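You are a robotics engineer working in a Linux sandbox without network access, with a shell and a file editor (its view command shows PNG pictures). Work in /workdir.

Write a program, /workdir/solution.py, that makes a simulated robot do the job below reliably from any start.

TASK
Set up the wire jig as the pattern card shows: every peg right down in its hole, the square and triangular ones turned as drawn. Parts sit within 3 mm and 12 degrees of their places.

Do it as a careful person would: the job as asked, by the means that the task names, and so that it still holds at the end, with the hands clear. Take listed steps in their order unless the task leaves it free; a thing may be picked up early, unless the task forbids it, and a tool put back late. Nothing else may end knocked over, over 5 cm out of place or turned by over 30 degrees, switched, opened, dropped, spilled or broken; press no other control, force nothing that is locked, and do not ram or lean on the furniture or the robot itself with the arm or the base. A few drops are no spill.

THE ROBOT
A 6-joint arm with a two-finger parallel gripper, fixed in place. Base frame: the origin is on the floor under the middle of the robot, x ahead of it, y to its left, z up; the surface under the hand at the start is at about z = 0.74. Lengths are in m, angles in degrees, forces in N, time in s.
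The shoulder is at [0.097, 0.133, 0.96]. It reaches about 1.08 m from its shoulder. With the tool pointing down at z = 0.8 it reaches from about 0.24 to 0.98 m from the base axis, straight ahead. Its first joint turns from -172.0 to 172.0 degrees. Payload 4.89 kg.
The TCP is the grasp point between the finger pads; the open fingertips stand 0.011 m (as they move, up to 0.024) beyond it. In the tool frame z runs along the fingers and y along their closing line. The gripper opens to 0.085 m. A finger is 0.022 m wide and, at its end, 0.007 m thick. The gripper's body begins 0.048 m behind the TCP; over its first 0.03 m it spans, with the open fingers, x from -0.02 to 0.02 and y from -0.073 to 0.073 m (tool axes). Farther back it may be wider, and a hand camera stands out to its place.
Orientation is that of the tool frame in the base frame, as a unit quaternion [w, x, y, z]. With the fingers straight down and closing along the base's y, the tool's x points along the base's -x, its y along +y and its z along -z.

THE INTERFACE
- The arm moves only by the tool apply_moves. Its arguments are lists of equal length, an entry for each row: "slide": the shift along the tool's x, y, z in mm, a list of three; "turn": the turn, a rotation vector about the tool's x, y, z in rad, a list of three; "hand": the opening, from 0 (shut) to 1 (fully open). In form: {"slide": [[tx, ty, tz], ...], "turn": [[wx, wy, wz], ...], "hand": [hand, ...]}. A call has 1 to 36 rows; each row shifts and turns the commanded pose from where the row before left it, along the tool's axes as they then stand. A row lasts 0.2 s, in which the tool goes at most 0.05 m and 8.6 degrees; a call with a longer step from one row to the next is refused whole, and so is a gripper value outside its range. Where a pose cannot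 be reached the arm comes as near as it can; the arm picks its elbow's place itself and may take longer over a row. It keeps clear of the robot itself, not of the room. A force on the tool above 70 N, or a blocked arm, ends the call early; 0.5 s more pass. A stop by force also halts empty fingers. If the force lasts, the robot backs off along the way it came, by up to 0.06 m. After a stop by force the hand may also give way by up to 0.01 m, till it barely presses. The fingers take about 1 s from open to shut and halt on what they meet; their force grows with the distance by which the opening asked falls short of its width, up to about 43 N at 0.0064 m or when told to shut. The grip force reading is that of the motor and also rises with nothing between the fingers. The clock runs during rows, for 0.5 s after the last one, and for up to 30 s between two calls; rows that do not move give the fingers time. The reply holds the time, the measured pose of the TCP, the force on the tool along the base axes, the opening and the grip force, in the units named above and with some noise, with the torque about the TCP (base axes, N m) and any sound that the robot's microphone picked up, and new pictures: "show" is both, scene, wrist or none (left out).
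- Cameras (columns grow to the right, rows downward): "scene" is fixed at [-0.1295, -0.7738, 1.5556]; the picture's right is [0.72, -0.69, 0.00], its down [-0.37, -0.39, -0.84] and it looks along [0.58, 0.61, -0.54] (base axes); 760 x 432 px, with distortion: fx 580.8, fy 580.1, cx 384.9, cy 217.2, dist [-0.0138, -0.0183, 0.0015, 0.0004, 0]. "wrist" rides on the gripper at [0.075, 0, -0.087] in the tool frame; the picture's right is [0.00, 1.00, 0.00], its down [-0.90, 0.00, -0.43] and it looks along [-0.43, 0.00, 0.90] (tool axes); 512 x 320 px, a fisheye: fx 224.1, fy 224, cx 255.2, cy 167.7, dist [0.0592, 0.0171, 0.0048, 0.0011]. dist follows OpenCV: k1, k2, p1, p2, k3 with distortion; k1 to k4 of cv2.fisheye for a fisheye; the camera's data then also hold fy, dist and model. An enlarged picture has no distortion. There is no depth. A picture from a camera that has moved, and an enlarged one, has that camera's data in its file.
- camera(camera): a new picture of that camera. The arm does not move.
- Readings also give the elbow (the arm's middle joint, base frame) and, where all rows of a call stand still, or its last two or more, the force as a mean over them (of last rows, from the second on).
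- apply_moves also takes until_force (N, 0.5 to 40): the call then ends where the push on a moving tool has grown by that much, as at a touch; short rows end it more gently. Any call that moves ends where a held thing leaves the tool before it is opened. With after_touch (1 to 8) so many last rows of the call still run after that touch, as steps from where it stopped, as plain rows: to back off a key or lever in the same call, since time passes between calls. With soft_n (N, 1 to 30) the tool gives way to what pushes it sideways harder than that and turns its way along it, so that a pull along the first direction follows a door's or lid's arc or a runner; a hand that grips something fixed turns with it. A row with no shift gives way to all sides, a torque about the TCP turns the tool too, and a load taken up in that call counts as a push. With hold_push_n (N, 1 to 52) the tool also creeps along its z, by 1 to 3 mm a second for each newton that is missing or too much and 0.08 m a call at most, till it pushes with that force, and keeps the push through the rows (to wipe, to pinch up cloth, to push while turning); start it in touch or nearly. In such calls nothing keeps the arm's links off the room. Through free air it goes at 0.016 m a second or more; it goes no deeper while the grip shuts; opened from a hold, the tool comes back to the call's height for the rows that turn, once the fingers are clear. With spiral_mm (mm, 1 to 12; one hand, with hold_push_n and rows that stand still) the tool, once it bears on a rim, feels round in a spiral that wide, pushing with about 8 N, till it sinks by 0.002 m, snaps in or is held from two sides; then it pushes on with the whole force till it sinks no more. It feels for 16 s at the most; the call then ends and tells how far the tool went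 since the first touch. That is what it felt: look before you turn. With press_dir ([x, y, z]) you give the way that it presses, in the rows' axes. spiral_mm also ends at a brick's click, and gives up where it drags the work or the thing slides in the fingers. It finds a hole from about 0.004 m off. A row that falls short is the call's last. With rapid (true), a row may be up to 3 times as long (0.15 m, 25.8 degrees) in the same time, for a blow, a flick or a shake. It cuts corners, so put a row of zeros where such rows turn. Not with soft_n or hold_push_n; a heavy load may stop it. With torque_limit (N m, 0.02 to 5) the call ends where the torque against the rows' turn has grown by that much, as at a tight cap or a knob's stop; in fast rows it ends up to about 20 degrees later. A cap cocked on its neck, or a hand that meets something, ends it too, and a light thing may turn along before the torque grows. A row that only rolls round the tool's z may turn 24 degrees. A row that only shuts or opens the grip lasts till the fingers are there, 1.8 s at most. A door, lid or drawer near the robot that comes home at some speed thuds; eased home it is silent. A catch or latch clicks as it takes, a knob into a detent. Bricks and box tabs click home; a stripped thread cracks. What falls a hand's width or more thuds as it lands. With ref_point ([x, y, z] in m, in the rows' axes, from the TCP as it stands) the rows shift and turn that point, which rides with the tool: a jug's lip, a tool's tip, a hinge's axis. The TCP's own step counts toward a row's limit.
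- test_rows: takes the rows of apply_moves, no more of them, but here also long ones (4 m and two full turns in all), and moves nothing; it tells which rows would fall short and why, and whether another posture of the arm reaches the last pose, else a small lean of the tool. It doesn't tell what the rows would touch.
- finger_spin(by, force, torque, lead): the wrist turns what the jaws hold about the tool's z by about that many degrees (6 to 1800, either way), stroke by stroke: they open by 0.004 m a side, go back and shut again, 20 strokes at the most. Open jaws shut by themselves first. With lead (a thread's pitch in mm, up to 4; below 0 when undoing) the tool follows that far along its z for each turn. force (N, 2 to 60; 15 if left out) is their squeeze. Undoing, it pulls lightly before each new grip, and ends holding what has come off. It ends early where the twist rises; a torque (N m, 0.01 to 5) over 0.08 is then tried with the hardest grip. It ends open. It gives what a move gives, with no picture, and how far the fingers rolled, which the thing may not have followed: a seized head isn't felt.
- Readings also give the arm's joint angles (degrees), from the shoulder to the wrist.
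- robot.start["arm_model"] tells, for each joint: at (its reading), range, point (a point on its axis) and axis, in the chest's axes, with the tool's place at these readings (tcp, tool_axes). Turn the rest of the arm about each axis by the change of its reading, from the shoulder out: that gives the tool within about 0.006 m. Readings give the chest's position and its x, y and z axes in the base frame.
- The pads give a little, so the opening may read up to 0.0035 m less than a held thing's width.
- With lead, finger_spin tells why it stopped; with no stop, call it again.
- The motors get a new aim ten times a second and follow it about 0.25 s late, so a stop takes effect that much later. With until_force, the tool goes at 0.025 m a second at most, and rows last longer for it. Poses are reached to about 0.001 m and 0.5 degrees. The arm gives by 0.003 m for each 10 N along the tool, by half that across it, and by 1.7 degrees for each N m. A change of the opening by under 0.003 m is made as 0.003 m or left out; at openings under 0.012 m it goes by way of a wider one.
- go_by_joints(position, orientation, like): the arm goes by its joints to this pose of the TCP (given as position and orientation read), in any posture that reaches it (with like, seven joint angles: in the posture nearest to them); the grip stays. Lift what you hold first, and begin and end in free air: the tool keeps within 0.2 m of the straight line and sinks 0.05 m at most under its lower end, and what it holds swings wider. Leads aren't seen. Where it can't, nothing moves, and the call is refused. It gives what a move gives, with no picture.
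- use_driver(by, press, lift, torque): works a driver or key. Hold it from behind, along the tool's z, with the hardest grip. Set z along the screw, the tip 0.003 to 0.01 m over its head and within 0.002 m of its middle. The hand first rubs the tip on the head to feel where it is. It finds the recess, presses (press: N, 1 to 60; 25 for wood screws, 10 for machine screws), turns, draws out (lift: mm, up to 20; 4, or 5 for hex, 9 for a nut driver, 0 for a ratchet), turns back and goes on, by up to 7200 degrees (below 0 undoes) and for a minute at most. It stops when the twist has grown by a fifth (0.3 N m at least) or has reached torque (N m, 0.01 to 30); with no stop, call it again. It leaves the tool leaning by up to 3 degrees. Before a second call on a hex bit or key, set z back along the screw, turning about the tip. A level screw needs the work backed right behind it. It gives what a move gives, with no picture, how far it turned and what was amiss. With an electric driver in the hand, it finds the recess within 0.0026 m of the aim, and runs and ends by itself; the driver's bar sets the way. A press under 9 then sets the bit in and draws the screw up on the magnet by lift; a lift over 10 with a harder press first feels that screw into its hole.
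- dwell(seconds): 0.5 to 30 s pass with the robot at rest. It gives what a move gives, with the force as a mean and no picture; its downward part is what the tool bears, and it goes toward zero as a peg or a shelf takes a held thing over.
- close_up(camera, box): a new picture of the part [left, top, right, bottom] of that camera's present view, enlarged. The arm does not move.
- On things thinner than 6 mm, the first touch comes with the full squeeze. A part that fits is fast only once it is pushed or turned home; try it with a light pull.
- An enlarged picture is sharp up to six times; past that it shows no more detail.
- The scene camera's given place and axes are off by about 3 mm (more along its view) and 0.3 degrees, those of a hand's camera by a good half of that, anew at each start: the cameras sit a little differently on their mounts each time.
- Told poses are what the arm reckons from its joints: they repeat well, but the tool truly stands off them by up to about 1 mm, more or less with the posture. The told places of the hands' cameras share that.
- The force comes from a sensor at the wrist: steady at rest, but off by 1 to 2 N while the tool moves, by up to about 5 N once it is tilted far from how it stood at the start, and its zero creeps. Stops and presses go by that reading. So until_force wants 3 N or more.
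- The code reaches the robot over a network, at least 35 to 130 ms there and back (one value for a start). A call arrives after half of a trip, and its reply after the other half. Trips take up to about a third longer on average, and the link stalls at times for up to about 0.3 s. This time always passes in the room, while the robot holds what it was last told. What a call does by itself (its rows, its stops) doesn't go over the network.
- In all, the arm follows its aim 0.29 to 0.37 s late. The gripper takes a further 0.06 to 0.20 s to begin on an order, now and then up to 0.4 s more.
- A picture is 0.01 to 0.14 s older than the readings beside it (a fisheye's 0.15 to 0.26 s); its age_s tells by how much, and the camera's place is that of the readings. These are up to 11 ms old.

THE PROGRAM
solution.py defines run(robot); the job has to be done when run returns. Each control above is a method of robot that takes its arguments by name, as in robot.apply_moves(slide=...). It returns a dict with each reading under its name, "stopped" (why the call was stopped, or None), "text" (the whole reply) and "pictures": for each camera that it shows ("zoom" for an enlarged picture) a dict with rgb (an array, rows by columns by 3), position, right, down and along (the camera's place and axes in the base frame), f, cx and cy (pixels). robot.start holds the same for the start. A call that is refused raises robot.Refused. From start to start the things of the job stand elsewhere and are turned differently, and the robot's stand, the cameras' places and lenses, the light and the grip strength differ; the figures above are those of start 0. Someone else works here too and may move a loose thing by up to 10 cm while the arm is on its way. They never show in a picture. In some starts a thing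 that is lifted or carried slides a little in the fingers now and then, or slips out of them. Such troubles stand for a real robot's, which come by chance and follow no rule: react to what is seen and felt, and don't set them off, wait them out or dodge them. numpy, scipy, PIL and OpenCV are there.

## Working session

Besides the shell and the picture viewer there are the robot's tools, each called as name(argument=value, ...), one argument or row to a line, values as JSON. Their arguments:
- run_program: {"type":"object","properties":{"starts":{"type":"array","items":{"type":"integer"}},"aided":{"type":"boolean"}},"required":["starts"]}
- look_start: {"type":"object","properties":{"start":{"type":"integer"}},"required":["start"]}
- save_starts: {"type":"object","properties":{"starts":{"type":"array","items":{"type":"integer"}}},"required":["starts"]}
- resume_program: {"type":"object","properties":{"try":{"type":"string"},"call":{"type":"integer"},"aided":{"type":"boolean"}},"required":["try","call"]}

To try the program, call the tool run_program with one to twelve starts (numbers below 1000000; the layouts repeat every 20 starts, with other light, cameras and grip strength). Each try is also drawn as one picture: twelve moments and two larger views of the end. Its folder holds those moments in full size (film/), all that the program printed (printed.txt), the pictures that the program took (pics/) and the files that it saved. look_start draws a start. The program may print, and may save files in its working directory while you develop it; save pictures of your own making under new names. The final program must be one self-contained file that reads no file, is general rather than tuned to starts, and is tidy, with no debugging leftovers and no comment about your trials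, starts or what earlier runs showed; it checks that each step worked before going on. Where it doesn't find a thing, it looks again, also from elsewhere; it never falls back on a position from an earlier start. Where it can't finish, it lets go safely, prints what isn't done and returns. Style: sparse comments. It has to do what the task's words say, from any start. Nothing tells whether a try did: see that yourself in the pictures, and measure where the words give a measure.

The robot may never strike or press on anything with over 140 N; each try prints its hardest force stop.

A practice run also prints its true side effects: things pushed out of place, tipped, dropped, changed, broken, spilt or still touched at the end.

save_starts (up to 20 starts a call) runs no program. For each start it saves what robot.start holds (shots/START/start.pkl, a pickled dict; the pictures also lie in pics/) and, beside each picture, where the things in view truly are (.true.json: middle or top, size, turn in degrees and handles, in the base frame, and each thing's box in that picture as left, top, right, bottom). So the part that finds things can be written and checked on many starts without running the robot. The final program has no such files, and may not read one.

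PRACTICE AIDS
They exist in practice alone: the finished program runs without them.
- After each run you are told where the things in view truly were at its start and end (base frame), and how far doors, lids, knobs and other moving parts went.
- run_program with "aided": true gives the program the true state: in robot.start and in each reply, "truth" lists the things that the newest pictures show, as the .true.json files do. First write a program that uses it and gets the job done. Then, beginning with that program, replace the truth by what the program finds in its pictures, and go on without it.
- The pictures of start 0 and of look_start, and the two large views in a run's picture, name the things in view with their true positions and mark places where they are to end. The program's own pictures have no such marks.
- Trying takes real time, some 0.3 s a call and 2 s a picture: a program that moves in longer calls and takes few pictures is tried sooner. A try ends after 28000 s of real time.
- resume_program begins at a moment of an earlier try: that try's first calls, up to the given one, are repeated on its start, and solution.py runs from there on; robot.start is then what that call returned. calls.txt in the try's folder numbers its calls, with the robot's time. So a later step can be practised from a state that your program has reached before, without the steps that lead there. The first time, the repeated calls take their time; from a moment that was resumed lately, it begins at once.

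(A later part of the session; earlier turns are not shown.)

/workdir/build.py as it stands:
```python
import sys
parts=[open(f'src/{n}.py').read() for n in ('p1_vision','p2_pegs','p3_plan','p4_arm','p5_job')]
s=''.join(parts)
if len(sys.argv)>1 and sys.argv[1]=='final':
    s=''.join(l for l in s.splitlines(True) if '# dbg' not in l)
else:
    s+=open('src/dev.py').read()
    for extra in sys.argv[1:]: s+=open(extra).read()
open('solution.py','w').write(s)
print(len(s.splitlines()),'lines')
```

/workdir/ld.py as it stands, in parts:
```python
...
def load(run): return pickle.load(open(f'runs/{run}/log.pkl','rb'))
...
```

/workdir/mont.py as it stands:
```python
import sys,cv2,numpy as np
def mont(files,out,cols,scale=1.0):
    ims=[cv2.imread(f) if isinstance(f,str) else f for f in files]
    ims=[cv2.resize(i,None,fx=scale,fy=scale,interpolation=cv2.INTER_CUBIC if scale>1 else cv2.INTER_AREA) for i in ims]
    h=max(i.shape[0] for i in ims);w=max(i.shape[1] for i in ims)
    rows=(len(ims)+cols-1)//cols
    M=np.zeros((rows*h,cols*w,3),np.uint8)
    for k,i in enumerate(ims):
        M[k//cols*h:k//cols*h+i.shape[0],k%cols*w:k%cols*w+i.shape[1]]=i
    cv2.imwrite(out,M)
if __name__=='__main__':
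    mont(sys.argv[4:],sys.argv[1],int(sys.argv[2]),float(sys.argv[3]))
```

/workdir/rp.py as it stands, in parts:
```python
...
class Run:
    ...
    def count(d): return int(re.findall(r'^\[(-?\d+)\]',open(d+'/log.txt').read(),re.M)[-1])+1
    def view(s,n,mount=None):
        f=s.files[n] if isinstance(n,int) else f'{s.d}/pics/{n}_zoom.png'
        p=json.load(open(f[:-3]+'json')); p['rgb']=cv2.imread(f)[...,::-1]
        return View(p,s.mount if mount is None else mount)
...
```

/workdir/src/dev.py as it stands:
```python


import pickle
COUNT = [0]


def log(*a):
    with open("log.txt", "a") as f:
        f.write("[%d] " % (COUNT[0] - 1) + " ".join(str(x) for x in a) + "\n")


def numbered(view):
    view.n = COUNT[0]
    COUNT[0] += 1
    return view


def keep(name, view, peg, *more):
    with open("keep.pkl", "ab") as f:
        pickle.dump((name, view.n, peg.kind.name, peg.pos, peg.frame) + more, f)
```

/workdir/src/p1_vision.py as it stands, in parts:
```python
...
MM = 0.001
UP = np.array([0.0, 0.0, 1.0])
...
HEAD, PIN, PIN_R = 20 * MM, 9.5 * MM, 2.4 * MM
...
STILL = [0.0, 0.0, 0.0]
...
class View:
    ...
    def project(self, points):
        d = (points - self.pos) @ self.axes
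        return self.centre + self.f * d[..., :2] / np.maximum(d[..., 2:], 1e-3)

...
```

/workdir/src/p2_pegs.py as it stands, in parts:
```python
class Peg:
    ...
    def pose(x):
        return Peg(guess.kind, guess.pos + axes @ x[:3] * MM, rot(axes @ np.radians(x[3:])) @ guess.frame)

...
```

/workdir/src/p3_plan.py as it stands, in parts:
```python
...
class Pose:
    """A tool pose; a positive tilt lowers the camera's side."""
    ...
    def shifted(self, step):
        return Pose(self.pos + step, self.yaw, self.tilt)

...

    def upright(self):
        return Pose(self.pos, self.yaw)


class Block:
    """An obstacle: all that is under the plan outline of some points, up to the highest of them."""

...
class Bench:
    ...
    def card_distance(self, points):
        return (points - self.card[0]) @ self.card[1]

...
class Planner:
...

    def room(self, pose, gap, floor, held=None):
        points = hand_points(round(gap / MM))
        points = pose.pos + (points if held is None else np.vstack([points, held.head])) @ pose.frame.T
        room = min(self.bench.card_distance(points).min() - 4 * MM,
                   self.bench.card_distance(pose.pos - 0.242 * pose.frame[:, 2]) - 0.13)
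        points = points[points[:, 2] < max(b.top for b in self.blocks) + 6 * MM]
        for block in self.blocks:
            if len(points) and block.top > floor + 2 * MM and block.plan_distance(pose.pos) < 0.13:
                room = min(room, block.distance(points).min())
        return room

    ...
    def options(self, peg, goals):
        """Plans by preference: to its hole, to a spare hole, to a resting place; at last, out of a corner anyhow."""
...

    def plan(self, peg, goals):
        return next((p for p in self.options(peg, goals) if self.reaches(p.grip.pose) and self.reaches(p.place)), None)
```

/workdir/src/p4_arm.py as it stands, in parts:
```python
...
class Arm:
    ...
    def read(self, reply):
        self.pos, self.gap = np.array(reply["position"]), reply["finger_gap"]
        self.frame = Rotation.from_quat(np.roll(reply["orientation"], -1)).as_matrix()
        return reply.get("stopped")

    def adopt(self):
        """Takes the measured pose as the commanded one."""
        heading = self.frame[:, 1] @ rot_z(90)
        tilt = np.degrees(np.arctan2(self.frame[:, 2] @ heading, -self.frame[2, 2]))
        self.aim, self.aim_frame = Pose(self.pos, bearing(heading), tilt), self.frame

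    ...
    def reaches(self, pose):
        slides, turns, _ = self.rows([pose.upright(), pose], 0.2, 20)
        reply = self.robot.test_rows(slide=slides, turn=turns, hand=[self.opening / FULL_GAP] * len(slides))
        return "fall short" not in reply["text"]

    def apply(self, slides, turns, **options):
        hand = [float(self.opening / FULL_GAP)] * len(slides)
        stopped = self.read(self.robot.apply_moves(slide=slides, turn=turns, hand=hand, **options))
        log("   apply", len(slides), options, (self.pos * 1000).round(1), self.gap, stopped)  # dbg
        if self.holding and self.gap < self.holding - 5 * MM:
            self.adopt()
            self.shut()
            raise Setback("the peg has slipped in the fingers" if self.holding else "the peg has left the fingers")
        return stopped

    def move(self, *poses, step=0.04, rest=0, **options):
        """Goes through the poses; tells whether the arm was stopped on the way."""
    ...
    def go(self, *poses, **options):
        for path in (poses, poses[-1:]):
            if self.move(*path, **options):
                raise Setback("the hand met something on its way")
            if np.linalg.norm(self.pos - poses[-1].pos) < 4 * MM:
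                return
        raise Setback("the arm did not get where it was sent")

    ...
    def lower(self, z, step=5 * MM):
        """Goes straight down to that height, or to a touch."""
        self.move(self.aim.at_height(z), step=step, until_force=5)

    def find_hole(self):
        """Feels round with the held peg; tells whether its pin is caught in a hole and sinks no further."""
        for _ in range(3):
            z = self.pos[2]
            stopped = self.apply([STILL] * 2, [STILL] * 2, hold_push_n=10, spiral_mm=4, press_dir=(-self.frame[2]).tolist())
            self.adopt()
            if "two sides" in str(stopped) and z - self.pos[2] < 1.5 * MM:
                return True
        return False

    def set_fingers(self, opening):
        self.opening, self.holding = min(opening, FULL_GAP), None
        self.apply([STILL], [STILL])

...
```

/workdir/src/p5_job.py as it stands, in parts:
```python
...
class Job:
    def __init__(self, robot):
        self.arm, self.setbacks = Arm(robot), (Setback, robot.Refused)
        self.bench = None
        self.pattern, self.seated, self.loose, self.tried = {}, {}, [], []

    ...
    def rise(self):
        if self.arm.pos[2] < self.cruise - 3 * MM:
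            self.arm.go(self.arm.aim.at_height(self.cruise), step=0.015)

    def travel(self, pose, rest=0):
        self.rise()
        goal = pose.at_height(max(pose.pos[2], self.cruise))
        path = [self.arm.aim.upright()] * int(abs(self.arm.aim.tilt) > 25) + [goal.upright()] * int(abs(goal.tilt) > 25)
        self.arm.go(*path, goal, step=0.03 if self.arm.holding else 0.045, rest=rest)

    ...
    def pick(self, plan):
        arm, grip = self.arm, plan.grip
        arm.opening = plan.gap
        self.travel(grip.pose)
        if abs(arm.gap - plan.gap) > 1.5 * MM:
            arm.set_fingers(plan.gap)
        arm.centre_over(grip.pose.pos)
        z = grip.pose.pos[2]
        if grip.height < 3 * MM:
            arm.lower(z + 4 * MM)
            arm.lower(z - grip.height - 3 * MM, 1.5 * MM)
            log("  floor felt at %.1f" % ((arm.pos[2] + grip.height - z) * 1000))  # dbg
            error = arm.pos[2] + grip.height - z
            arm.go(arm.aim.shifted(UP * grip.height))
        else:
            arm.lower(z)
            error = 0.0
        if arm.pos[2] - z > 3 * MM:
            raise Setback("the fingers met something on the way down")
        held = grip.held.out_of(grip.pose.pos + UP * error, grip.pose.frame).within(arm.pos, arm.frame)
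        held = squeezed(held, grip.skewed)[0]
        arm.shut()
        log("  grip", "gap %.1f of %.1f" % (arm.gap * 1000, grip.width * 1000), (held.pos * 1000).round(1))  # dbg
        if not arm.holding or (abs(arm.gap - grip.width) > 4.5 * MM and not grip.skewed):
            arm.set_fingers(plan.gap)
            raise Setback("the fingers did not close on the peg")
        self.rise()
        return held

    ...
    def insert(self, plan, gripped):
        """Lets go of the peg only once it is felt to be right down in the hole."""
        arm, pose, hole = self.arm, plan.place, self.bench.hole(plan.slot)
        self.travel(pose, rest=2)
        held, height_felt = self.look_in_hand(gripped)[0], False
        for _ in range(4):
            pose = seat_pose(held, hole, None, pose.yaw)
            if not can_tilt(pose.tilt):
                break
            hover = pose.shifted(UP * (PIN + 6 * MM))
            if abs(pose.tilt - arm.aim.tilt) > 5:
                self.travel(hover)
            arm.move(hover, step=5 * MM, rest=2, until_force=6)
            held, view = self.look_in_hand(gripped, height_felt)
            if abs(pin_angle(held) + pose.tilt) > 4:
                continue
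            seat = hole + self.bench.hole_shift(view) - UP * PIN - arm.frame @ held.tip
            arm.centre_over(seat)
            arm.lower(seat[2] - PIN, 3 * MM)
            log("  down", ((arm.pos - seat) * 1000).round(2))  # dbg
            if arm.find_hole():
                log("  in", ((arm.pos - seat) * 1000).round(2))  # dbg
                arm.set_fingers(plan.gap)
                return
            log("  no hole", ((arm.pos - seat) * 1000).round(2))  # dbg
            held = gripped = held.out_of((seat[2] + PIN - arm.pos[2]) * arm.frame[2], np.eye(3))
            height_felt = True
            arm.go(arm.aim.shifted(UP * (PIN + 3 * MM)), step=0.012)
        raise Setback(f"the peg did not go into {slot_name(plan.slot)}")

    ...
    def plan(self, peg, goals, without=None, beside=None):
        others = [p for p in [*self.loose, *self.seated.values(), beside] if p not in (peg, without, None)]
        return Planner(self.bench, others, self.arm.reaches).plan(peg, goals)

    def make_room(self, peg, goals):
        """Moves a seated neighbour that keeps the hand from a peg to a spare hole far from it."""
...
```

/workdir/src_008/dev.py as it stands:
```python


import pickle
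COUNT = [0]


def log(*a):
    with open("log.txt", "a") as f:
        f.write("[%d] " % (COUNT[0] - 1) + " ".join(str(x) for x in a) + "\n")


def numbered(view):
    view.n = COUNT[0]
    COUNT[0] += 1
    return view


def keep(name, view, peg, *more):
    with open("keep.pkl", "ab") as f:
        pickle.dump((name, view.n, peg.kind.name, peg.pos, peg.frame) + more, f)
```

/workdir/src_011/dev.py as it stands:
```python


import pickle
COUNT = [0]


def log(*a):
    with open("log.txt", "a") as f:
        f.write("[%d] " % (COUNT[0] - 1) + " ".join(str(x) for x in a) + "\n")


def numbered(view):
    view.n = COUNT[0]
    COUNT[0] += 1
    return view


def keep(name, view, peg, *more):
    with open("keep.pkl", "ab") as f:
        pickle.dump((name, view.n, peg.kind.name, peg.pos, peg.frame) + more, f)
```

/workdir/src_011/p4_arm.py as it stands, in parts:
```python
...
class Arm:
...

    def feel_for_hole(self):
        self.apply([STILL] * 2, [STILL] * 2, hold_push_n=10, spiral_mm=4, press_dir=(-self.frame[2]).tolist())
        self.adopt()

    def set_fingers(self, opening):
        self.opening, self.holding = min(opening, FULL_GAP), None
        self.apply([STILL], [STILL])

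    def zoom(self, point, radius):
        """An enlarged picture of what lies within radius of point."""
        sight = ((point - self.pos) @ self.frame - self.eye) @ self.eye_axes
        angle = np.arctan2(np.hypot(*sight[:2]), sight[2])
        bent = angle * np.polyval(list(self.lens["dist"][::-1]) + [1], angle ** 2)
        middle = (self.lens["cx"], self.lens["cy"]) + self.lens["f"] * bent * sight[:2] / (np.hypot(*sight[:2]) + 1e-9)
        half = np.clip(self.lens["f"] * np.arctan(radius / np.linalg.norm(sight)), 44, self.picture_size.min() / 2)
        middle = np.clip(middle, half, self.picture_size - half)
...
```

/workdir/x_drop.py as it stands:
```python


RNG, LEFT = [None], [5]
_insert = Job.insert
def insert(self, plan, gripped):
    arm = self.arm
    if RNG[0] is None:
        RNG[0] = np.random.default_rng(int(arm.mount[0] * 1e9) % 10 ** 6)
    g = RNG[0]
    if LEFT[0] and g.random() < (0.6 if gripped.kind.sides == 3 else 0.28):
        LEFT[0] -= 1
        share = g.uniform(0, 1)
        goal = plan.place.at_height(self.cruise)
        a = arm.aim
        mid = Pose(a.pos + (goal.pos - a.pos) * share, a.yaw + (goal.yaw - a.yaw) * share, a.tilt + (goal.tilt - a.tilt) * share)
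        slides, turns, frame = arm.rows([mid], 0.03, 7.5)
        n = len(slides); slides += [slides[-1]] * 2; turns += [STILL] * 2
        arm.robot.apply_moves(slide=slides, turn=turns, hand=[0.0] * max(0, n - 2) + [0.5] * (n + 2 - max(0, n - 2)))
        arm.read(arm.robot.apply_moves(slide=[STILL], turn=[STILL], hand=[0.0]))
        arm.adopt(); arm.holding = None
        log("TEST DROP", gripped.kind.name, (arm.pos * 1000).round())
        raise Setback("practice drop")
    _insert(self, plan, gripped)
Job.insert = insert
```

```bash
cd /workdir && grep -B7 "SETBACK the hand met" runs/016_start40/log.txt | cut -c1-260 | head -40; grep -B14 "SETBACK the fingers did" runs/016_start40/log.txt | cut -c1-200; grep survey runs/016_start40/log.txt | tail -6 | cut -c1-200
```

```text
[132] survey 1 [('me', 468, 490)]
[132]    apply 19 {} [486.6 409.7 847.1] 0.0304 None
[133]    apply 4 {} [486.9 489.3 847.4] 0.0304 None
[134]   pin contrast 0.70 facing 0.48
[134] peg medium round [469.3 490.7 748.9] lean 89.9 pin -126 face 54.0 agree 0.87
[134]   plan grip yaw 54 tilt -50 place yaw 75 tilt 40 E7 gap 30.0
[134]    apply 15 {} [480.6 489.5 848.9] 0.0304 stopped in row 14: the arm was blocked; the commanded pose is now the measured one
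[134] SETBACK the hand met something on its way
--
[142]    apply 19 {} [484.5 410.  847.6] 0.0304 None
[143]    apply 4 {} [484.9 489.8 848.1] 0.0304 None
[144]   leaning 26 against 32 lean 85
[144]   pin contrast 0.82 facing 0.48
[144] peg medium round [469.2 490.4 749.4] lean 89.9 pin -127 face 57.4 agree 0.80
[144]   plan grip yaw 53 tilt -50 place yaw 75 tilt 40 E7 gap 30.0
[144]    apply 15 {} [478.8 498.5 853. ] 0.0304 stopped in row 15: the arm was blocked; the commanded pose is now the measured one
[144] SETBACK the hand met something on its way
--
[152]    apply 19 {} [484.9 410.  846.5] 0.0304 None
[153]    apply 4 {} [485.  490.5 846.8] 0.0304 None
[154]   leaning 26 against 31 lean 85
[154]   pin contrast 0.77 facing 0.48
[154] peg medium round [469.2 490.4 749.4] lean 89.9 pin -126 face 59.3 agree 0.74
[154]   plan grip yaw 54 tilt -50 place yaw 75 tilt 40 E7 gap 30.0
[154]    apply 15 {} [479.2 491.4 847.3] 0.0304 stopped in row 14: the arm was blocked; the commanded pose is now the measured one
[154] SETBACK the hand met something on its way
--
[162] survey 1 [('me', 468, 490)]
[162]    apply 19 {} [484.9 409.9 847.6] 0.0304 None
[163]    apply 4 {} [485.1 489.7 848.1] 0.0304 None
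[164]   pin contrast 0.76 facing 0.48
[164] peg medium round [469.2 490.6 748.9] lean 89.9 pin -126 face 55.8 agree 0.86
[164]   plan grip yaw 54 tilt -50 place yaw 75 tilt 40 E7 gap 30.0
[164]    apply 15 {} [478.4 499.5 851.4] 0.0304 stopped in row 14: the arm was blocked; the commanded pose is now the measured one
[164] SETBACK the hand met something on its way
[10]    apply 9 {} [ 713.4 -311.7 1031.5] 0.0851 None
[11] chart [[[175.0, -397.0], [-158.0, 407.0]], [[79.0, 148.0], [-77.0, 293.0]], [[79.0, -148.0], [-78.0, -292.0]]]
[11] survey 13 [('me', 740, -176), ('sq', 667, -371), ('sm', 622, -180), ('la', 673, -261), ('me', 618, 229), ('me', 674, 127), ('tr', 674, 178), ('sq', 618, 127), ('sm', 674, 229), ('sm', 617, -261),
[11]    apply 9 {} [757.8 -95.4 847.6] 0.0851 None
[12]    apply 4 {} [ 757.6 -175.5  847.1] 0.0851 None
[13]   pin contrast 0.04 facing 0.94
[13] peg medium round [ 738.6 -180.1  771.2] lean 0.2 pin -30 face 1.8 agree 0.95
[13]   plan grip yaw -90 tilt 0 place yaw 0 tilt 0 H3 gap 30.0
[13]    apply 13 {} [ 738.3 -174.2  847.8] 0.0304 None
[13]    apply 1 {} [ 738.4 -174.1  847.8] 0.0304 None
[13]    apply 13 {'until_force': 5} [ 739.3 -173.6  786.1] 0.0304 None
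[13]    apply 1 {} [ 739.3 -173.6  786.1] 0.0 None
[13]   grip gap 0.0 of 18.0 [-6.5  0.  14.9]
[13]    apply 1 {} [ 739.3 -173.6  786.1] 0.0299 None
[13] SETBACK the fingers did not close on the peg
[73] survey 8 [('tr', 698, 184), ('sq', 618, 127), ('sm', 674, 229), ('sm', 617, -261), ('sm', 618, 178), ('sm', 728, -261), ('sm', 728, 128), ('me', 798, -147)]
[124] survey 0 []
[132] survey 1 [('me', 468, 490)]
[142] survey 1 [('me', 468, 490)]
[152] survey 1 [('me', 468, 490)]
[162] survey 1 [('me', 468, 490)]
```

```bash
cd /workdir && ls runs/016_start40/film; python3 - <<'EOF'
import cv2,glob
from mont import mont
fs=sorted(glob.glob('runs/016_start40/film/*'))
ims=[cv2.imread(f) for f in fs if f.endswith(('png','jpg'))][-6:]
ims=[cv2.resize(i,(760,432)) for i in ims]
mont(ims,'v/a.png',2)
EOF
```

```text
00_0s.png
01_37s.png
02_73s.png
03_109s.png
04_157s.png
05_222s.png
06_344s.png
07_472s.png
08_616s.png
09_726s.png
10_849s.png
11_993s.png
```

View /workdir/runs/016_start40/film.png

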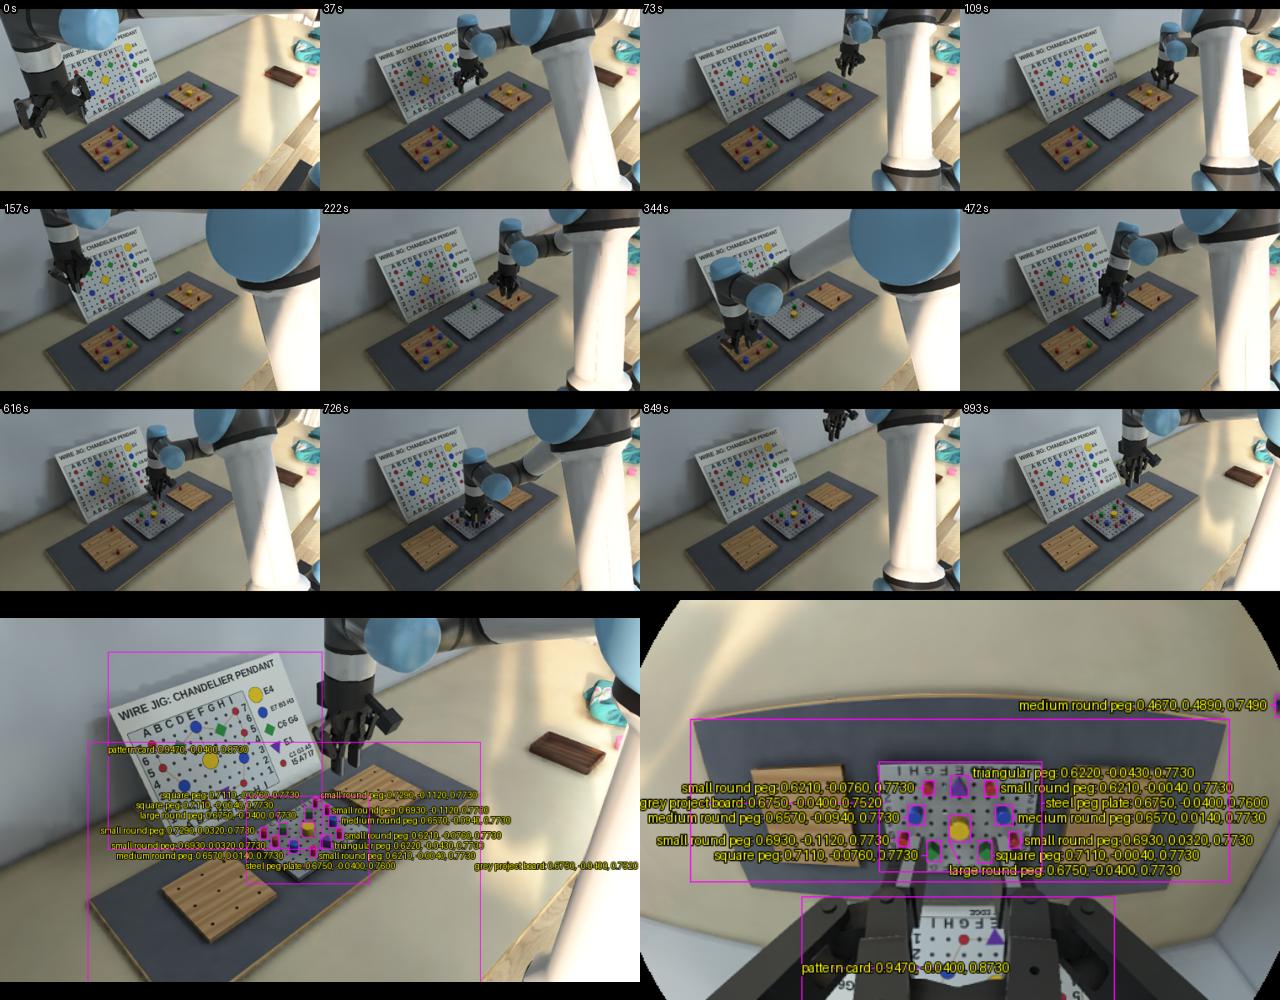

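```bash
cd /workdir && python3 - <<'EOF'
from rp import *
r=Run('016_start40'); ims=[]
for i in range(127,133):
    v=r.view(i); im=cv2.resize(v.rgb[...,::-1],(520,520)); s=520/v.rgb.shape[0]
    for x in np.arange(0.2,1.11,0.1):
        for y in np.arange(-0.9,0.91,0.1):
            q=v.project(np.array([x,y,0.74]))*s
            if 0<q[0]<520 and 0<q[1]<520:
                cv2.circle(im,q.astype(int),2,(0,0,255),-1)
                if round(x*10)%2==0 and round(y*10)%2==0: cv2.putText(im,'%.1f,%.1f'%(x,y),q.astype(int),0,0.35,(0,0,200),1)
    ims.append(im)
mont(ims,'v/a.png',3)
EOF
cat runs/016_start40/printed.txt | tail -3; python3 - <<'EOF'
import pickle
s=pickle.load(open('/workdir/shots/40/start.pkl','rb'))
print(s['arm_model']); print({k:v for k,v in s.items() if k not in('pictures','arm_model','text')})
EOF
```

```text
Setback: the hand met something on its way
Setback: the hand met something on its way
Not done: no peg in E7
{'at': [22.08, 12.65, 0.0, 86.99, 99.69, 90.03, 22.05], 'range': [[-170.0, 170.0], [-95.0, 112.0], [0.0, 0.0], [2.0, 164.0], [-66.0, 273.0], [-170.0, 170.0], [-175.0, 175.0]], 'point': [[0.06, 0.0, 0.0], [0.0081, 0.1279, 0.0], [0.0081, 0.1279, 0.0], [0.1436, 0.0415, 0.4147], [0.5017, 0.1867, 0.349], [0.454, 0.3044, 0.349], [0.5468, 0.342, 0.2491]], 'axis': [[0.0, 0.0, 1.0], [-0.3758, 0.9267, 0.0], [0.0, 0.0, 0.0], [-0.3758, 0.9267, 0.0], [0.3758, -0.9267, 0.0], [-0.9267, -0.3758, -0.001], [0.0011, -0.0001, -1.0]], 'slides': [False, False, False, False, False, False, False], 'tcp': [0.5469, 0.342, 0.1071], 'tool_axes': [[-1.0, -0.0004, -0.0011], [-0.0004, 1.0, -0.0001], [0.0011, -0.0001, -1.0]]}
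{'stopped': None, 'time_s': 0.0, 'position': [0.5467, 0.3423, 1.0672], 'orientation': [0.001, 0.0, 1.0, 0.0], 'ft_force': [0.0, 0.0, 0.0], 'wrist_torque': [0.0, 0.0, 0.0], 'finger_gap': 0.0851, 'gripper_force': 0.1, 'joint angles': [22.1, 12.6, 0.0, 87.0, 99.7, 90.0, 22.1], 'elbow': [0.1439, 0.0421, 1.3749], 'chest position': [0.0001, 0.0001, 0.9601], 'chest axes': [[1.0, 0.0004, 0.0], [-0.0004, 1.0, 0.0], [0.0, 0.0, 1.0]]}
```

View /workdir/v/a.png

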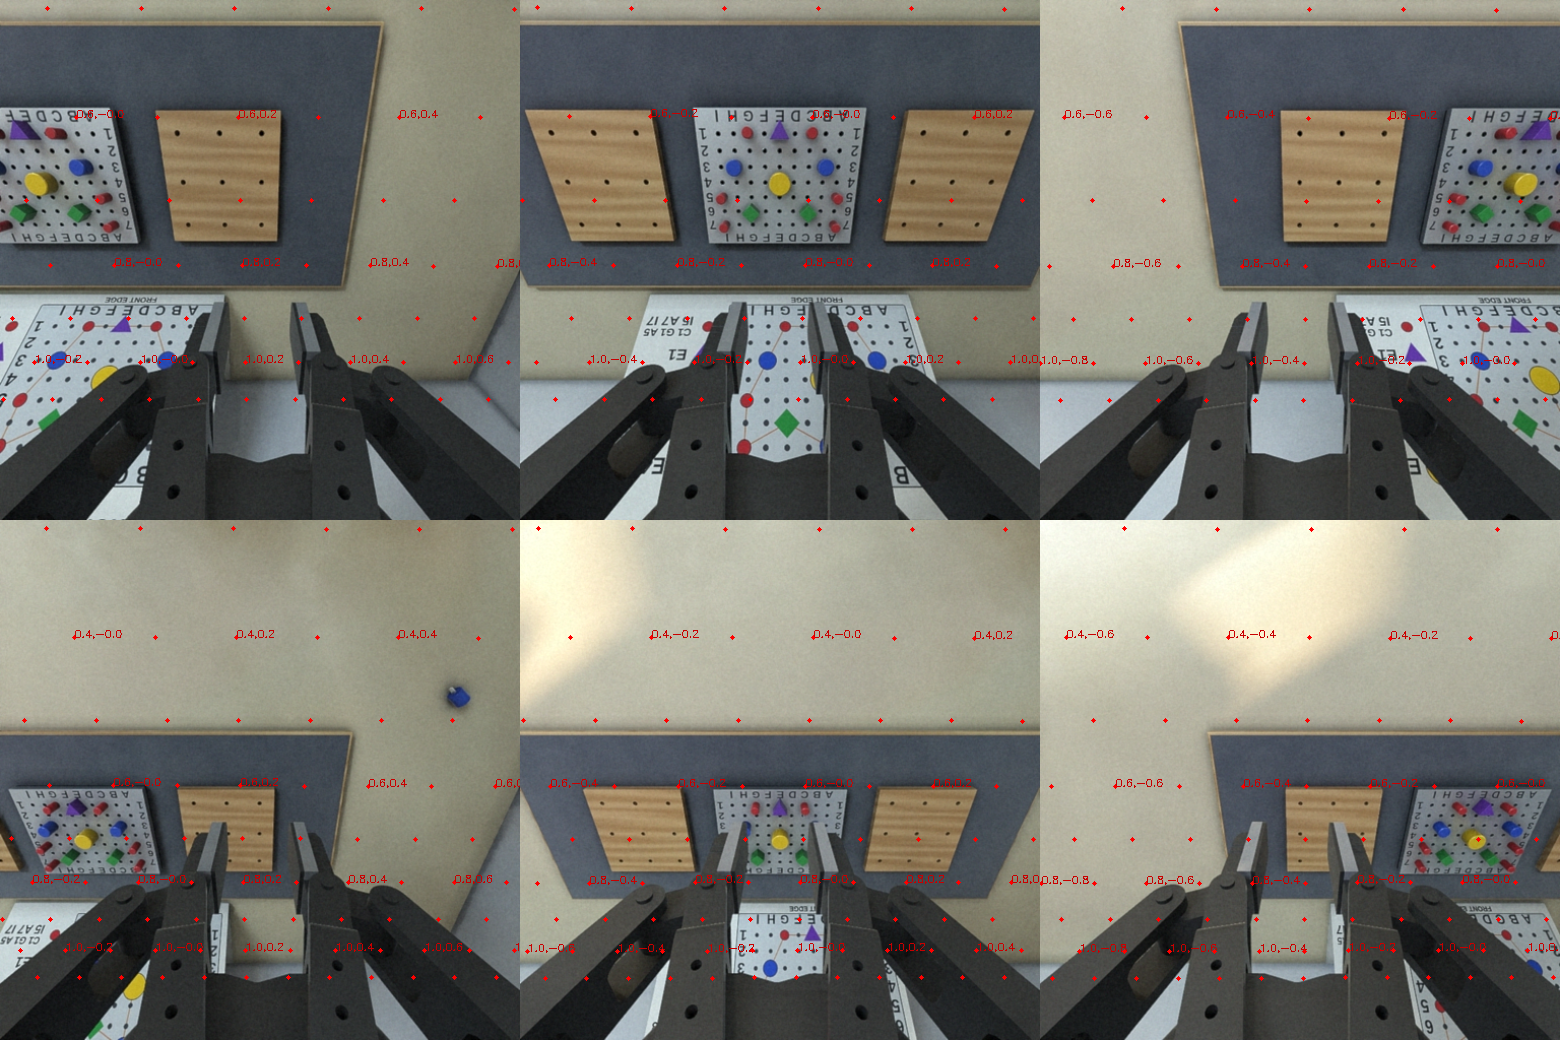

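```bash
cd /workdir && cat > ed.py <<'EOF'
def sub(path, a, b, n=1):
    s=open(path).read(); assert s.count(a)==n,(path,a,s.count(a)); open(path,'w').write(s.replace(a,b))
def cut(path, a, b, new):
    s=open(path).read(); i=s.index(a); j=s.index(b,i) if b else len(s); open(path,'w').write(s[:i]+new+s[j:])
P1,P2,P3,P4,P5=['src/%s.py'%n for n in ('p1_vision','p2_pegs','p3_plan','p4_arm','p5_job')]
EOF
python3 - <<'EOF'
from ed import *
cut(P4,'    def find_hole(','    def set_fingers(','''    def feel_for_hole(self):
        self.apply([STILL] * 2, [STILL] * 2, hold_push_n=10, spiral_mm=4, press_dir=(-self.frame[2]).tolist())
        self.adopt()

    def is_pinned(self):
        """Tells by a light push sideways whether the held peg's pin is in a hole, and lowers it again."""
        lifted = self.aim.shifted(UP * 2.5 * MM)
        self.go(lifted, rest=1)
        pinned = self.move(lifted.shifted(self.frame[:, 1] * 3 * MM), step=0.4 * MM, rest=1, until_force=4)
        if not pinned:
            self.go(lifted)
        self.lower(lifted.pos[2] - PIN, 2 * MM)
        return pinned

''')
cut(P5,'            if arm.find_hole():','            log("  no hole"','''            pinned = arm.pos[2] - seat[2] < 0.7 * PIN and arm.is_pinned()
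            if not pinned:
                arm.feel_for_hole()
                log("  spiral", ((arm.pos - seat) * 1000).round(2))  # dbg
                pinned = arm.is_pinned()
            if pinned:
                log("  in", ((arm.pos - seat) * 1000).round(2))  # dbg
                arm.set_fingers(plan.gap)
                return
''')
sub(P3,'''        room = min(self.bench.card_distance(points).min() - 4 * MM,
                   self.bench.card_distance(pose.pos - 0.242 * pose.frame[:, 2]) - 0.13)
''','''        wrist = pose.pos - 0.242 * pose.frame[:, 2]
        outward = np.abs((np.array([wrist, pose.pos]) - self.bench.centre) @ self.bench.frame[:, 1])
        room = min(self.bench.card_distance(points).min() - 4 * MM, self.bench.card_distance(wrist) - 0.13,
                   max(outward[1], 0.42) - outward[0] + 0.01)
''')
sub(P3,'''    def room(self, pose, gap, floor, held=None):
''','''    def room(self, pose, gap, floor, held=None):
        """How far the hand stays from things; its wrist must not lean out over the ends of the board."""
''')
sub(P3,'''    def upright(self):
        return Pose(self.pos, self.yaw)
''','''    def upright(self):
        return Pose(self.pos, self.yaw)

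    def is_like(self, other):
        return np.linalg.norm(self.pos - other.pos) < 0.015 and np.hypot(self.yaw - other.yaw, self.tilt - other.tilt) < 20
''')
cut(P3,'    def plan(self, peg, goals):',None,'''    def plan(self, peg, goals, failed=()):
        """The best plan within reach, if possible with a grip unlike those that failed."""
        for plan in self.options(peg, goals):
            if not any(map(plan.grip.pose.is_like, failed)) and self.reaches(plan.grip.pose) and self.reaches(plan.place):
                return plan
        return self.plan(peg, goals) if failed else None
''')
sub(P5,'.plan(peg, goals)\n\n    def make_room','.plan(peg, goals, self.failed)\n\n    def make_room')
sub(P5,'self.pattern, self.seated, self.loose, self.tried = {}, {}, [], []','self.pattern, self.seated = {}, {}\n        self.loose, self.tried, self.failed = [], [], []')
sub(P5,'''        arm.opening = plan.gap
''','''        self.failed.append(grip.pose)
        arm.opening = plan.gap
''')
sub(P5,'''        self.rise()
        return held
''','''        self.rise()
        self.failed.pop()
        return held
''')
sub(P4,'log("   apply", len(slides), options, (self.pos * 1000).round(1), self.gap, stopped)','log("   apply", len(slides), options, (self.pos * 1000).round(1), self.gap, reply["ft_force"], stopped and stopped[:60])')
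sub(P4,'        stopped = self.read(self.robot.apply_moves(slide=slides, turn=turns, hand=hand, **options))\n','        reply = self.robot.apply_moves(slide=slides, turn=turns, hand=hand, **options)\n        stopped = self.read(reply)\n')
EOF
python3 build.py x_drop.py
```

```text
1327 lines
```

run_program(
  starts=[42,40,43,44,45,46],
)

```text
start 42: the program ran to its end; ended at 941 s after 660 calls; force stops 0; side effects: none; picture: runs/017_start42/film.png
truly, at the start (base frame, m): large round peg middle [0.725, -0.36, 0.769], turned -90.0 degrees; medium round peg middle [0.725, 0.03, 0.769], turned -90.0 degrees; medium round peg middle [0.858, -0.267, 0.767], turned 81.0 degrees; medium round peg middle [0.67, 0.13, 0.769], turned -90.0 degrees; square peg middle [0.67, 0.03, 0.769], turned -45.0 degrees; square peg middle [0.754, -0.451, 0.767], turned 72.0 degrees; triangular peg middle [0.722, 0.078, 0.769], turned -60.0 degrees; small round peg middle [0.67, -0.31, 0.769], turned -90.0 degrees; small round peg middle [0.78, 0.03, 0.769], turned -90.0 degrees; small round peg middle [0.67, -0.36, 0.769], turned -90.0 degrees; small round peg middle [0.67, 0.08, 0.769], turned -90.0 degrees; small round peg middle [0.78, -0.36, 0.769], turned -90.0 degrees; small round peg middle [0.725, 0.13, 0.769], turned -90.0 degrees
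truly, at the end (base frame, m): large round peg middle [0.725, -0.139, 0.773], turned -82.0 degrees; medium round peg middle [0.707, -0.085, 0.773], turned -60.0 degrees; medium round peg middle [0.707, -0.194, 0.773], turned 79.0 degrees; medium round peg middle [0.779, -0.139, 0.773], turned -90.0 degrees; square peg middle [0.761, -0.175, 0.773], turned 1.0 degrees; square peg middle [0.761, -0.103, 0.773], turned 0.0 degrees; triangular peg middle [0.673, -0.142, 0.773], turned 31.0 degrees; small round peg middle [0.743, -0.211, 0.773], turned -90.0 degrees; small round peg middle [0.671, -0.103, 0.773], turned -90.0 degrees; small round peg middle [0.671, -0.176, 0.773], turned -40.0 degrees; small round peg middle [0.779, -0.067, 0.773], turned -90.0 degrees; small round peg middle [0.779, -0.211, 0.773], turned -90.0 degrees; small round peg middle [0.743, -0.067, 0.773], turned -90.0 degrees; steel peg plate middle [0.725, -0.14, 0.76], turned -90.0 degrees; grey project board middle [0.725, -0.14, 0.752], turned -90.0 degrees; pattern card middle [0.997, -0.14, 0.873], turned -90.0 degrees
Setback: the medium round peg is not where it was seen
Setback: practice drop
Setback: practice drop
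Setback: practice drop
Setback: practice drop
Setback: the peg has left the fingers
Setback: practice drop
Setback: the peg has left the fingers
Done: all 13 pegs are in their holes.

start 40: the program ran to its end; ended at 858 s after 604 calls; force stops 0; side effects: none; picture: runs/017_start40/film.png
truly, at the start (base frame, m): large round peg middle [0.675, -0.26, 0.769], turned -90.0 degrees; medium round peg middle [0.675, 0.13, 0.769], turned -90.0 degrees; medium round peg middle [0.74, -0.178, 0.767], turned -117.0 degrees; medium round peg middle [0.62, 0.23, 0.769], turned -90.0 degrees; square peg middle [0.62, 0.13, 0.769], turned -45.0 degrees; square peg middle [0.668, -0.368, 0.767], turned -153.0 degrees; triangular peg middle [0.672, 0.179, 0.769], turned -60.0 degrees; small round peg middle [0.624, -0.174, 0.767], turned 47.0 degrees; small round peg middle [0.73, 0.13, 0.769], turned -90.0 degrees; small round peg middle [0.62, -0.26, 0.769], turned -90.0 degrees; small round peg middle [0.62, 0.18, 0.769], turned -90.0 degrees; small round peg middle [0.73, -0.26, 0.769], turned -90.0 degrees; small round peg middle [0.675, 0.23, 0.769], turned -90.0 degrees
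truly, at the end (base frame, m): large round peg middle [0.675, -0.039, 0.773], turned -90.0 degrees; medium round peg middle [0.657, 0.015, 0.773], turned -60.0 degrees; medium round peg middle [0.729, -0.039, 0.773], turned 92.0 degrees; medium round peg middle [0.657, -0.093, 0.773], turned 33.0 degrees; square peg middle [0.711, -0.076, 0.773], turned -90.0 degrees; square peg middle [0.711, -0.004, 0.773], turned -91.0 degrees; triangular peg middle [0.618, -0.04, 0.773], turned -90.0 degrees; small round peg middle [0.693, -0.111, 0.773], turned 137.0 degrees; small round peg middle [0.621, -0.003, 0.773], turned -120.0 degrees; small round peg middle [0.729, -0.111, 0.773], turned -90.0 degrees; small round peg middle [0.693, 0.033, 0.773], turned -90.0 degrees; small round peg middle [0.621, -0.076, 0.773], turned -67.0 degrees; small round peg middle [0.729, 0.033, 0.773], turned -77.0 degrees; steel peg plate middle [0.675, -0.04, 0.76], turned -90.0 degrees; grey project board middle [0.675, -0.04, 0.752], turned -90.0 degrees; pattern card middle [0.947, -0.04, 0.873], turned -90.0 degrees
Setback: practice drop
Setback: practice drop
Setback: practice drop
Setback: practice drop
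Setback: practice drop
Done: all 13 pegs are in their holes.

start 43: the program ran to its end; ended at 758 s after 547 calls; force stops 0; side effects: none; picture: runs/017_start43/film.png
truly, at the start (base frame, m): large round peg middle [0.675, -0.31, 0.769], turned -90.0 degrees; medium round peg middle [0.675, 0.08, 0.769], turned -90.0 degrees; medium round peg middle [0.73, -0.26, 0.769], turned -90.0 degrees; medium round peg middle [0.62, 0.18, 0.769], turned -90.0 degrees; square peg middle [0.62, 0.08, 0.769], turned -45.0 degrees; square peg middle [0.666, -0.417, 0.767], turned 158.0 degrees; triangular peg middle [0.672, 0.128, 0.769], turned -60.0 degrees; small round peg middle [0.62, -0.26, 0.769], turned -90.0 degrees; small round peg middle [0.73, 0.08, 0.769], turned -90.0 degrees; small round peg middle [0.62, -0.31, 0.769], turned -90.0 degrees; small round peg middle [0.62, 0.13, 0.769], turned -90.0 degrees; small round peg middle [0.73, -0.31, 0.769], turned -90.0 degrees; small round peg middle [0.675, 0.18, 0.769], turned -90.0 degrees
truly, at the end (base frame, m): large round peg middle [0.675, -0.089, 0.773], turned -102.0 degrees; medium round peg middle [0.729, -0.089, 0.773], turned -60.0 degrees; medium round peg middle [0.657, -0.143, 0.773], turned -90.0 degrees; medium round peg middle [0.657, -0.036, 0.773], turned -90.0 degrees; square peg middle [0.711, -0.054, 0.773], turned -89.0 degrees; square peg middle [0.711, -0.126, 0.773], turned 179.0 degrees; triangular peg middle [0.618, -0.09, 0.773], turned -89.0 degrees; small round peg middle [0.693, -0.161, 0.773], turned -90.0 degrees; small round peg middle [0.621, -0.053, 0.773], turned -120.0 degrees; small round peg middle [0.621, -0.125, 0.773], turned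 -39.0 degrees; small round peg middle [0.729, -0.017, 0.773], turned -90.0 degrees; small round peg middle [0.729, -0.161, 0.773], turned -90.0 degrees; small round peg middle [0.693, -0.017, 0.773], turned -90.0 degrees; steel peg plate middle [0.675, -0.09, 0.76], turned -90.0 degrees; grey project board middle [0.675, -0.09, 0.752], turned -90.0 degrees; pattern card middle [0.947, -0.09, 0.873], turned -90.0 degrees
Setback: practice drop
Setback: practice drop
Setback: practice drop
Setback: the peg has left the fingers
Done: all 13 pegs are in their holes.

start 44: the program ran to its end; ended at 885 s after 590 calls; force stops 0; side effects: none; picture: runs/017_start44/film.png
truly, at the start (base frame, m): large round peg middle [0.625, -0.26, 0.769], turned -90.0 degrees; medium round peg middle [0.625, 0.13, 0.769], turned -90.0 degrees; medium round peg middle [0.765, -0.154, 0.767], turned 57.0 degrees; medium round peg middle [0.57, 0.23, 0.769], turned -90.0 degrees; square peg middle [0.57, 0.13, 0.769], turned -45.0 degrees; square peg middle [0.625, -0.31, 0.769], turned -45.0 degrees; triangular peg middle [0.622, 0.179, 0.769], turned -60.0 degrees; small round peg middle [0.57, -0.21, 0.769], turned -90.0 degrees; small round peg middle [0.68, 0.13, 0.769], turned -90.0 degrees; small round peg middle [0.57, -0.26, 0.769], turned -90.0 degrees; small round peg middle [0.57, 0.18, 0.769], turned -90.0 degrees; small round peg middle [0.68, -0.26, 0.769], turned -90.0 degrees; small round peg middle [0.625, 0.23, 0.769], turned -90.0 degrees; steel peg plate middle [0.625, -0.04, 0.76], turned -90.0 degrees; grey project board middle [0.625, -0.04, 0.752], turned -90.0 degrees; pattern card middle [0.9, -0.038, 0.873], turned -90.0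 degrees
truly, at the end (base frame, m): large round peg middle [0.625, -0.04, 0.773], turned -80.0 degrees; medium round peg middle [0.795, 0.002, 0.749], turned 1.0 degrees; medium round peg middle [0.607, -0.094, 0.773], turned 33.0 degrees; medium round peg middle [0.607, 0.015, 0.773], turned -90.0 degrees; square peg middle [0.661, -0.003, 0.773], turned -90.0 degrees; square peg middle [0.661, -0.075, 0.773], turned -1.0 degrees; triangular peg middle [0.572, -0.042, 0.773], turned 30.0 degrees; small round peg middle [0.571, -0.075, 0.773], turned -60.0 degrees; small round peg middle [0.571, -0.003, 0.773], turned -120.0 degrees; small round peg middle [0.643, -0.111, 0.773], turned -90.0 degrees; small round peg middle [0.679, 0.033, 0.773], turned -90.0 degrees; small round peg middle [0.679, -0.111, 0.773], turned -90.0 degrees; small round peg middle [0.643, 0.032, 0.773], turned -90.0 degrees; steel peg plate middle [0.625, -0.04, 0.76], turned -90.0 degrees; grey project board middle [0.625, -0.04, 0.752], turned -90.0 degrees; pattern card middle [0.9, -0.038, 0.873], turned -90.0 degrees
Setback: the fingers did not close on the peg
Setback: practice drop
Setback: practice drop
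Setback: practice drop
Not done: no peg in E7

start 45: the program ran to its end; ended at 731 s after 497 calls; force stops 0; side effects: none; picture: runs/017_start45/film.png
truly, at the start (base frame, m): large round peg middle [0.625, -0.26, 0.769], turned -90.0 degrees; medium round peg middle [0.625, 0.13, 0.769], turned -90.0 degrees; medium round peg middle [0.753, -0.217, 0.767], turned -134.0 degrees; medium round peg middle [0.57, 0.23, 0.769], turned -90.0 degrees; square peg middle [0.57, 0.13, 0.769], turned -45.0 degrees; square peg middle [0.625, -0.31, 0.769], turned -45.0 degrees; triangular peg middle [0.622, 0.179, 0.769], turned -60.0 degrees; small round peg middle [0.596, -0.179, 0.767], turned 75.0 degrees; small round peg middle [0.68, 0.13, 0.769], turned -90.0 degrees; small round peg middle [0.57, -0.26, 0.769], turned -90.0 degrees; small round peg middle [0.57, 0.18, 0.769], turned -90.0 degrees; small round peg middle [0.68, -0.26, 0.769], turned -90.0 degrees; small round peg middle [0.625, 0.23, 0.769], turned -90.0 degrees; steel peg plate middle [0.625, -0.04, 0.76], turned -90.0 degrees; grey project board middle [0.625, -0.04, 0.752], turned -90.0 degrees; pattern card middle [0.897, -0.04, 0.873], turned -90.0 degrees
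truly, at the end (base frame, m): large round peg middle [0.625, -0.039, 0.773], turned -57.0 degrees; medium round peg middle [0.679, -0.039, 0.773], turned -31.0 degrees; medium round peg middle [0.607, -0.093, 0.773], turned -134.0 degrees; medium round peg middle [0.607, 0.015, 0.773], turned -90.0 degrees; square peg middle [0.661, -0.003, 0.773], turned -90.0 degrees; square peg middle [0.661, -0.075, 0.773], turned -90.0 degrees; triangular peg middle [0.568, -0.039, 0.773], turned -89.0 degrees; small round peg middle [0.643, -0.111, 0.773], turned 153.0 degrees; small round peg middle [0.571, -0.003, 0.773], turned -120.0 degrees; small round peg middle [0.679, -0.111, 0.773], turned -90.0 degrees; small round peg middle [0.679, 0.033, 0.773], turned -90.0 degrees; small round peg middle [0.571, -0.076, 0.773], turned -60.0 degrees; small round peg middle [0.643, 0.033, 0.773], turned -90.0 degrees; steel peg plate middle [0.625, -0.039, 0.76], turned -90.0 degrees; grey project board middle [0.625, -0.04, 0.752], turned -90.0 degrees; pattern card middle [0.897, -0.04, 0.873], turned -90.0 degrees
Setback: practice drop
Setback: practice drop
Setback: practice drop
Done: all 13 pegs are in their holes.

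start 46: the program ran to its end; ended at 843 s after 621 calls; force stops 0; side effects: none; picture: runs/017_start46/film.png
truly, at the start (base frame, m): large round peg middle [0.675, -0.26, 0.769], turned -90.0 degrees; medium round peg middle [0.675, 0.13, 0.769], turned -90.0 degrees; medium round peg middle [0.792, -0.188, 0.767], turned -156.0 degrees; medium round peg middle [0.567, 0.216, 0.761], turned -91.0 degrees; square peg middle [0.62, 0.13, 0.769], turned -45.0 degrees; square peg middle [0.666, -0.385, 0.767], turned -50.0 degrees; triangular peg middle [0.672, 0.178, 0.769], turned -60.0 degrees; small round peg middle [0.631, -0.177, 0.767], turned -15.0 degrees; small round peg middle [0.73, 0.13, 0.769], turned -90.0 degrees; small round peg middle [0.62, -0.26, 0.769], turned -90.0 degrees; small round peg middle [0.62, 0.18, 0.769], turned -90.0 degrees; small round peg middle [0.73, -0.26, 0.769], turned -90.0 degrees; small round peg middle [0.675, 0.23, 0.769], turned -90.0 degrees; steel peg plate middle [0.675, -0.04, 0.76], turned -90.0 degrees; grey project board middle [0.675, -0.04, 0.752], turned -90.0 degrees; pattern card middle [0.947, -0.04, 0.873], turned -90.0 degrees
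truly, at the end (base frame, m): large round peg middle [0.675, -0.039, 0.773], turned -90.0 degrees; medium round peg middle [0.729, -0.039, 0.773], turned -60.0 degrees; medium round peg middle [0.657, -0.094, 0.773], turned -101.0 degrees; medium round peg middle [0.657, 0.014, 0.773], turned 100.0 degrees; square peg middle [0.711, -0.003, 0.773], turned -90.0 degrees; square peg middle [0.711, -0.075, 0.773], turned 0.0 degrees; triangular peg middle [0.622, -0.037, 0.773], turned 150.0 degrees; small round peg middle [0.693, -0.111, 0.773], turned 76.0 degrees; small round peg middle [0.621, -0.003, 0.773], turned -120.0 degrees; small round peg middle [0.729, -0.111, 0.773], turned -90.0 degrees; small round peg middle [0.729, 0.033, 0.773], turned -90.0 degrees; small round peg middle [0.621, -0.075, 0.773], turned -60.0 degrees; small round peg middle [0.693, 0.033, 0.773], turned -89.0 degrees; steel peg plate middle [0.675, -0.04, 0.76], turned -90.0 degrees; grey project board middle [0.675, -0.04, 0.752], turned -90.0 degrees; pattern card middle [0.947, -0.04, 0.873], turned -90.0 degrees
Setback: practice drop
Setback: practice drop
Setback: practice drop
Setback: practice drop
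Setback: practice drop
Done: all 13 pegs are in their holes.
```

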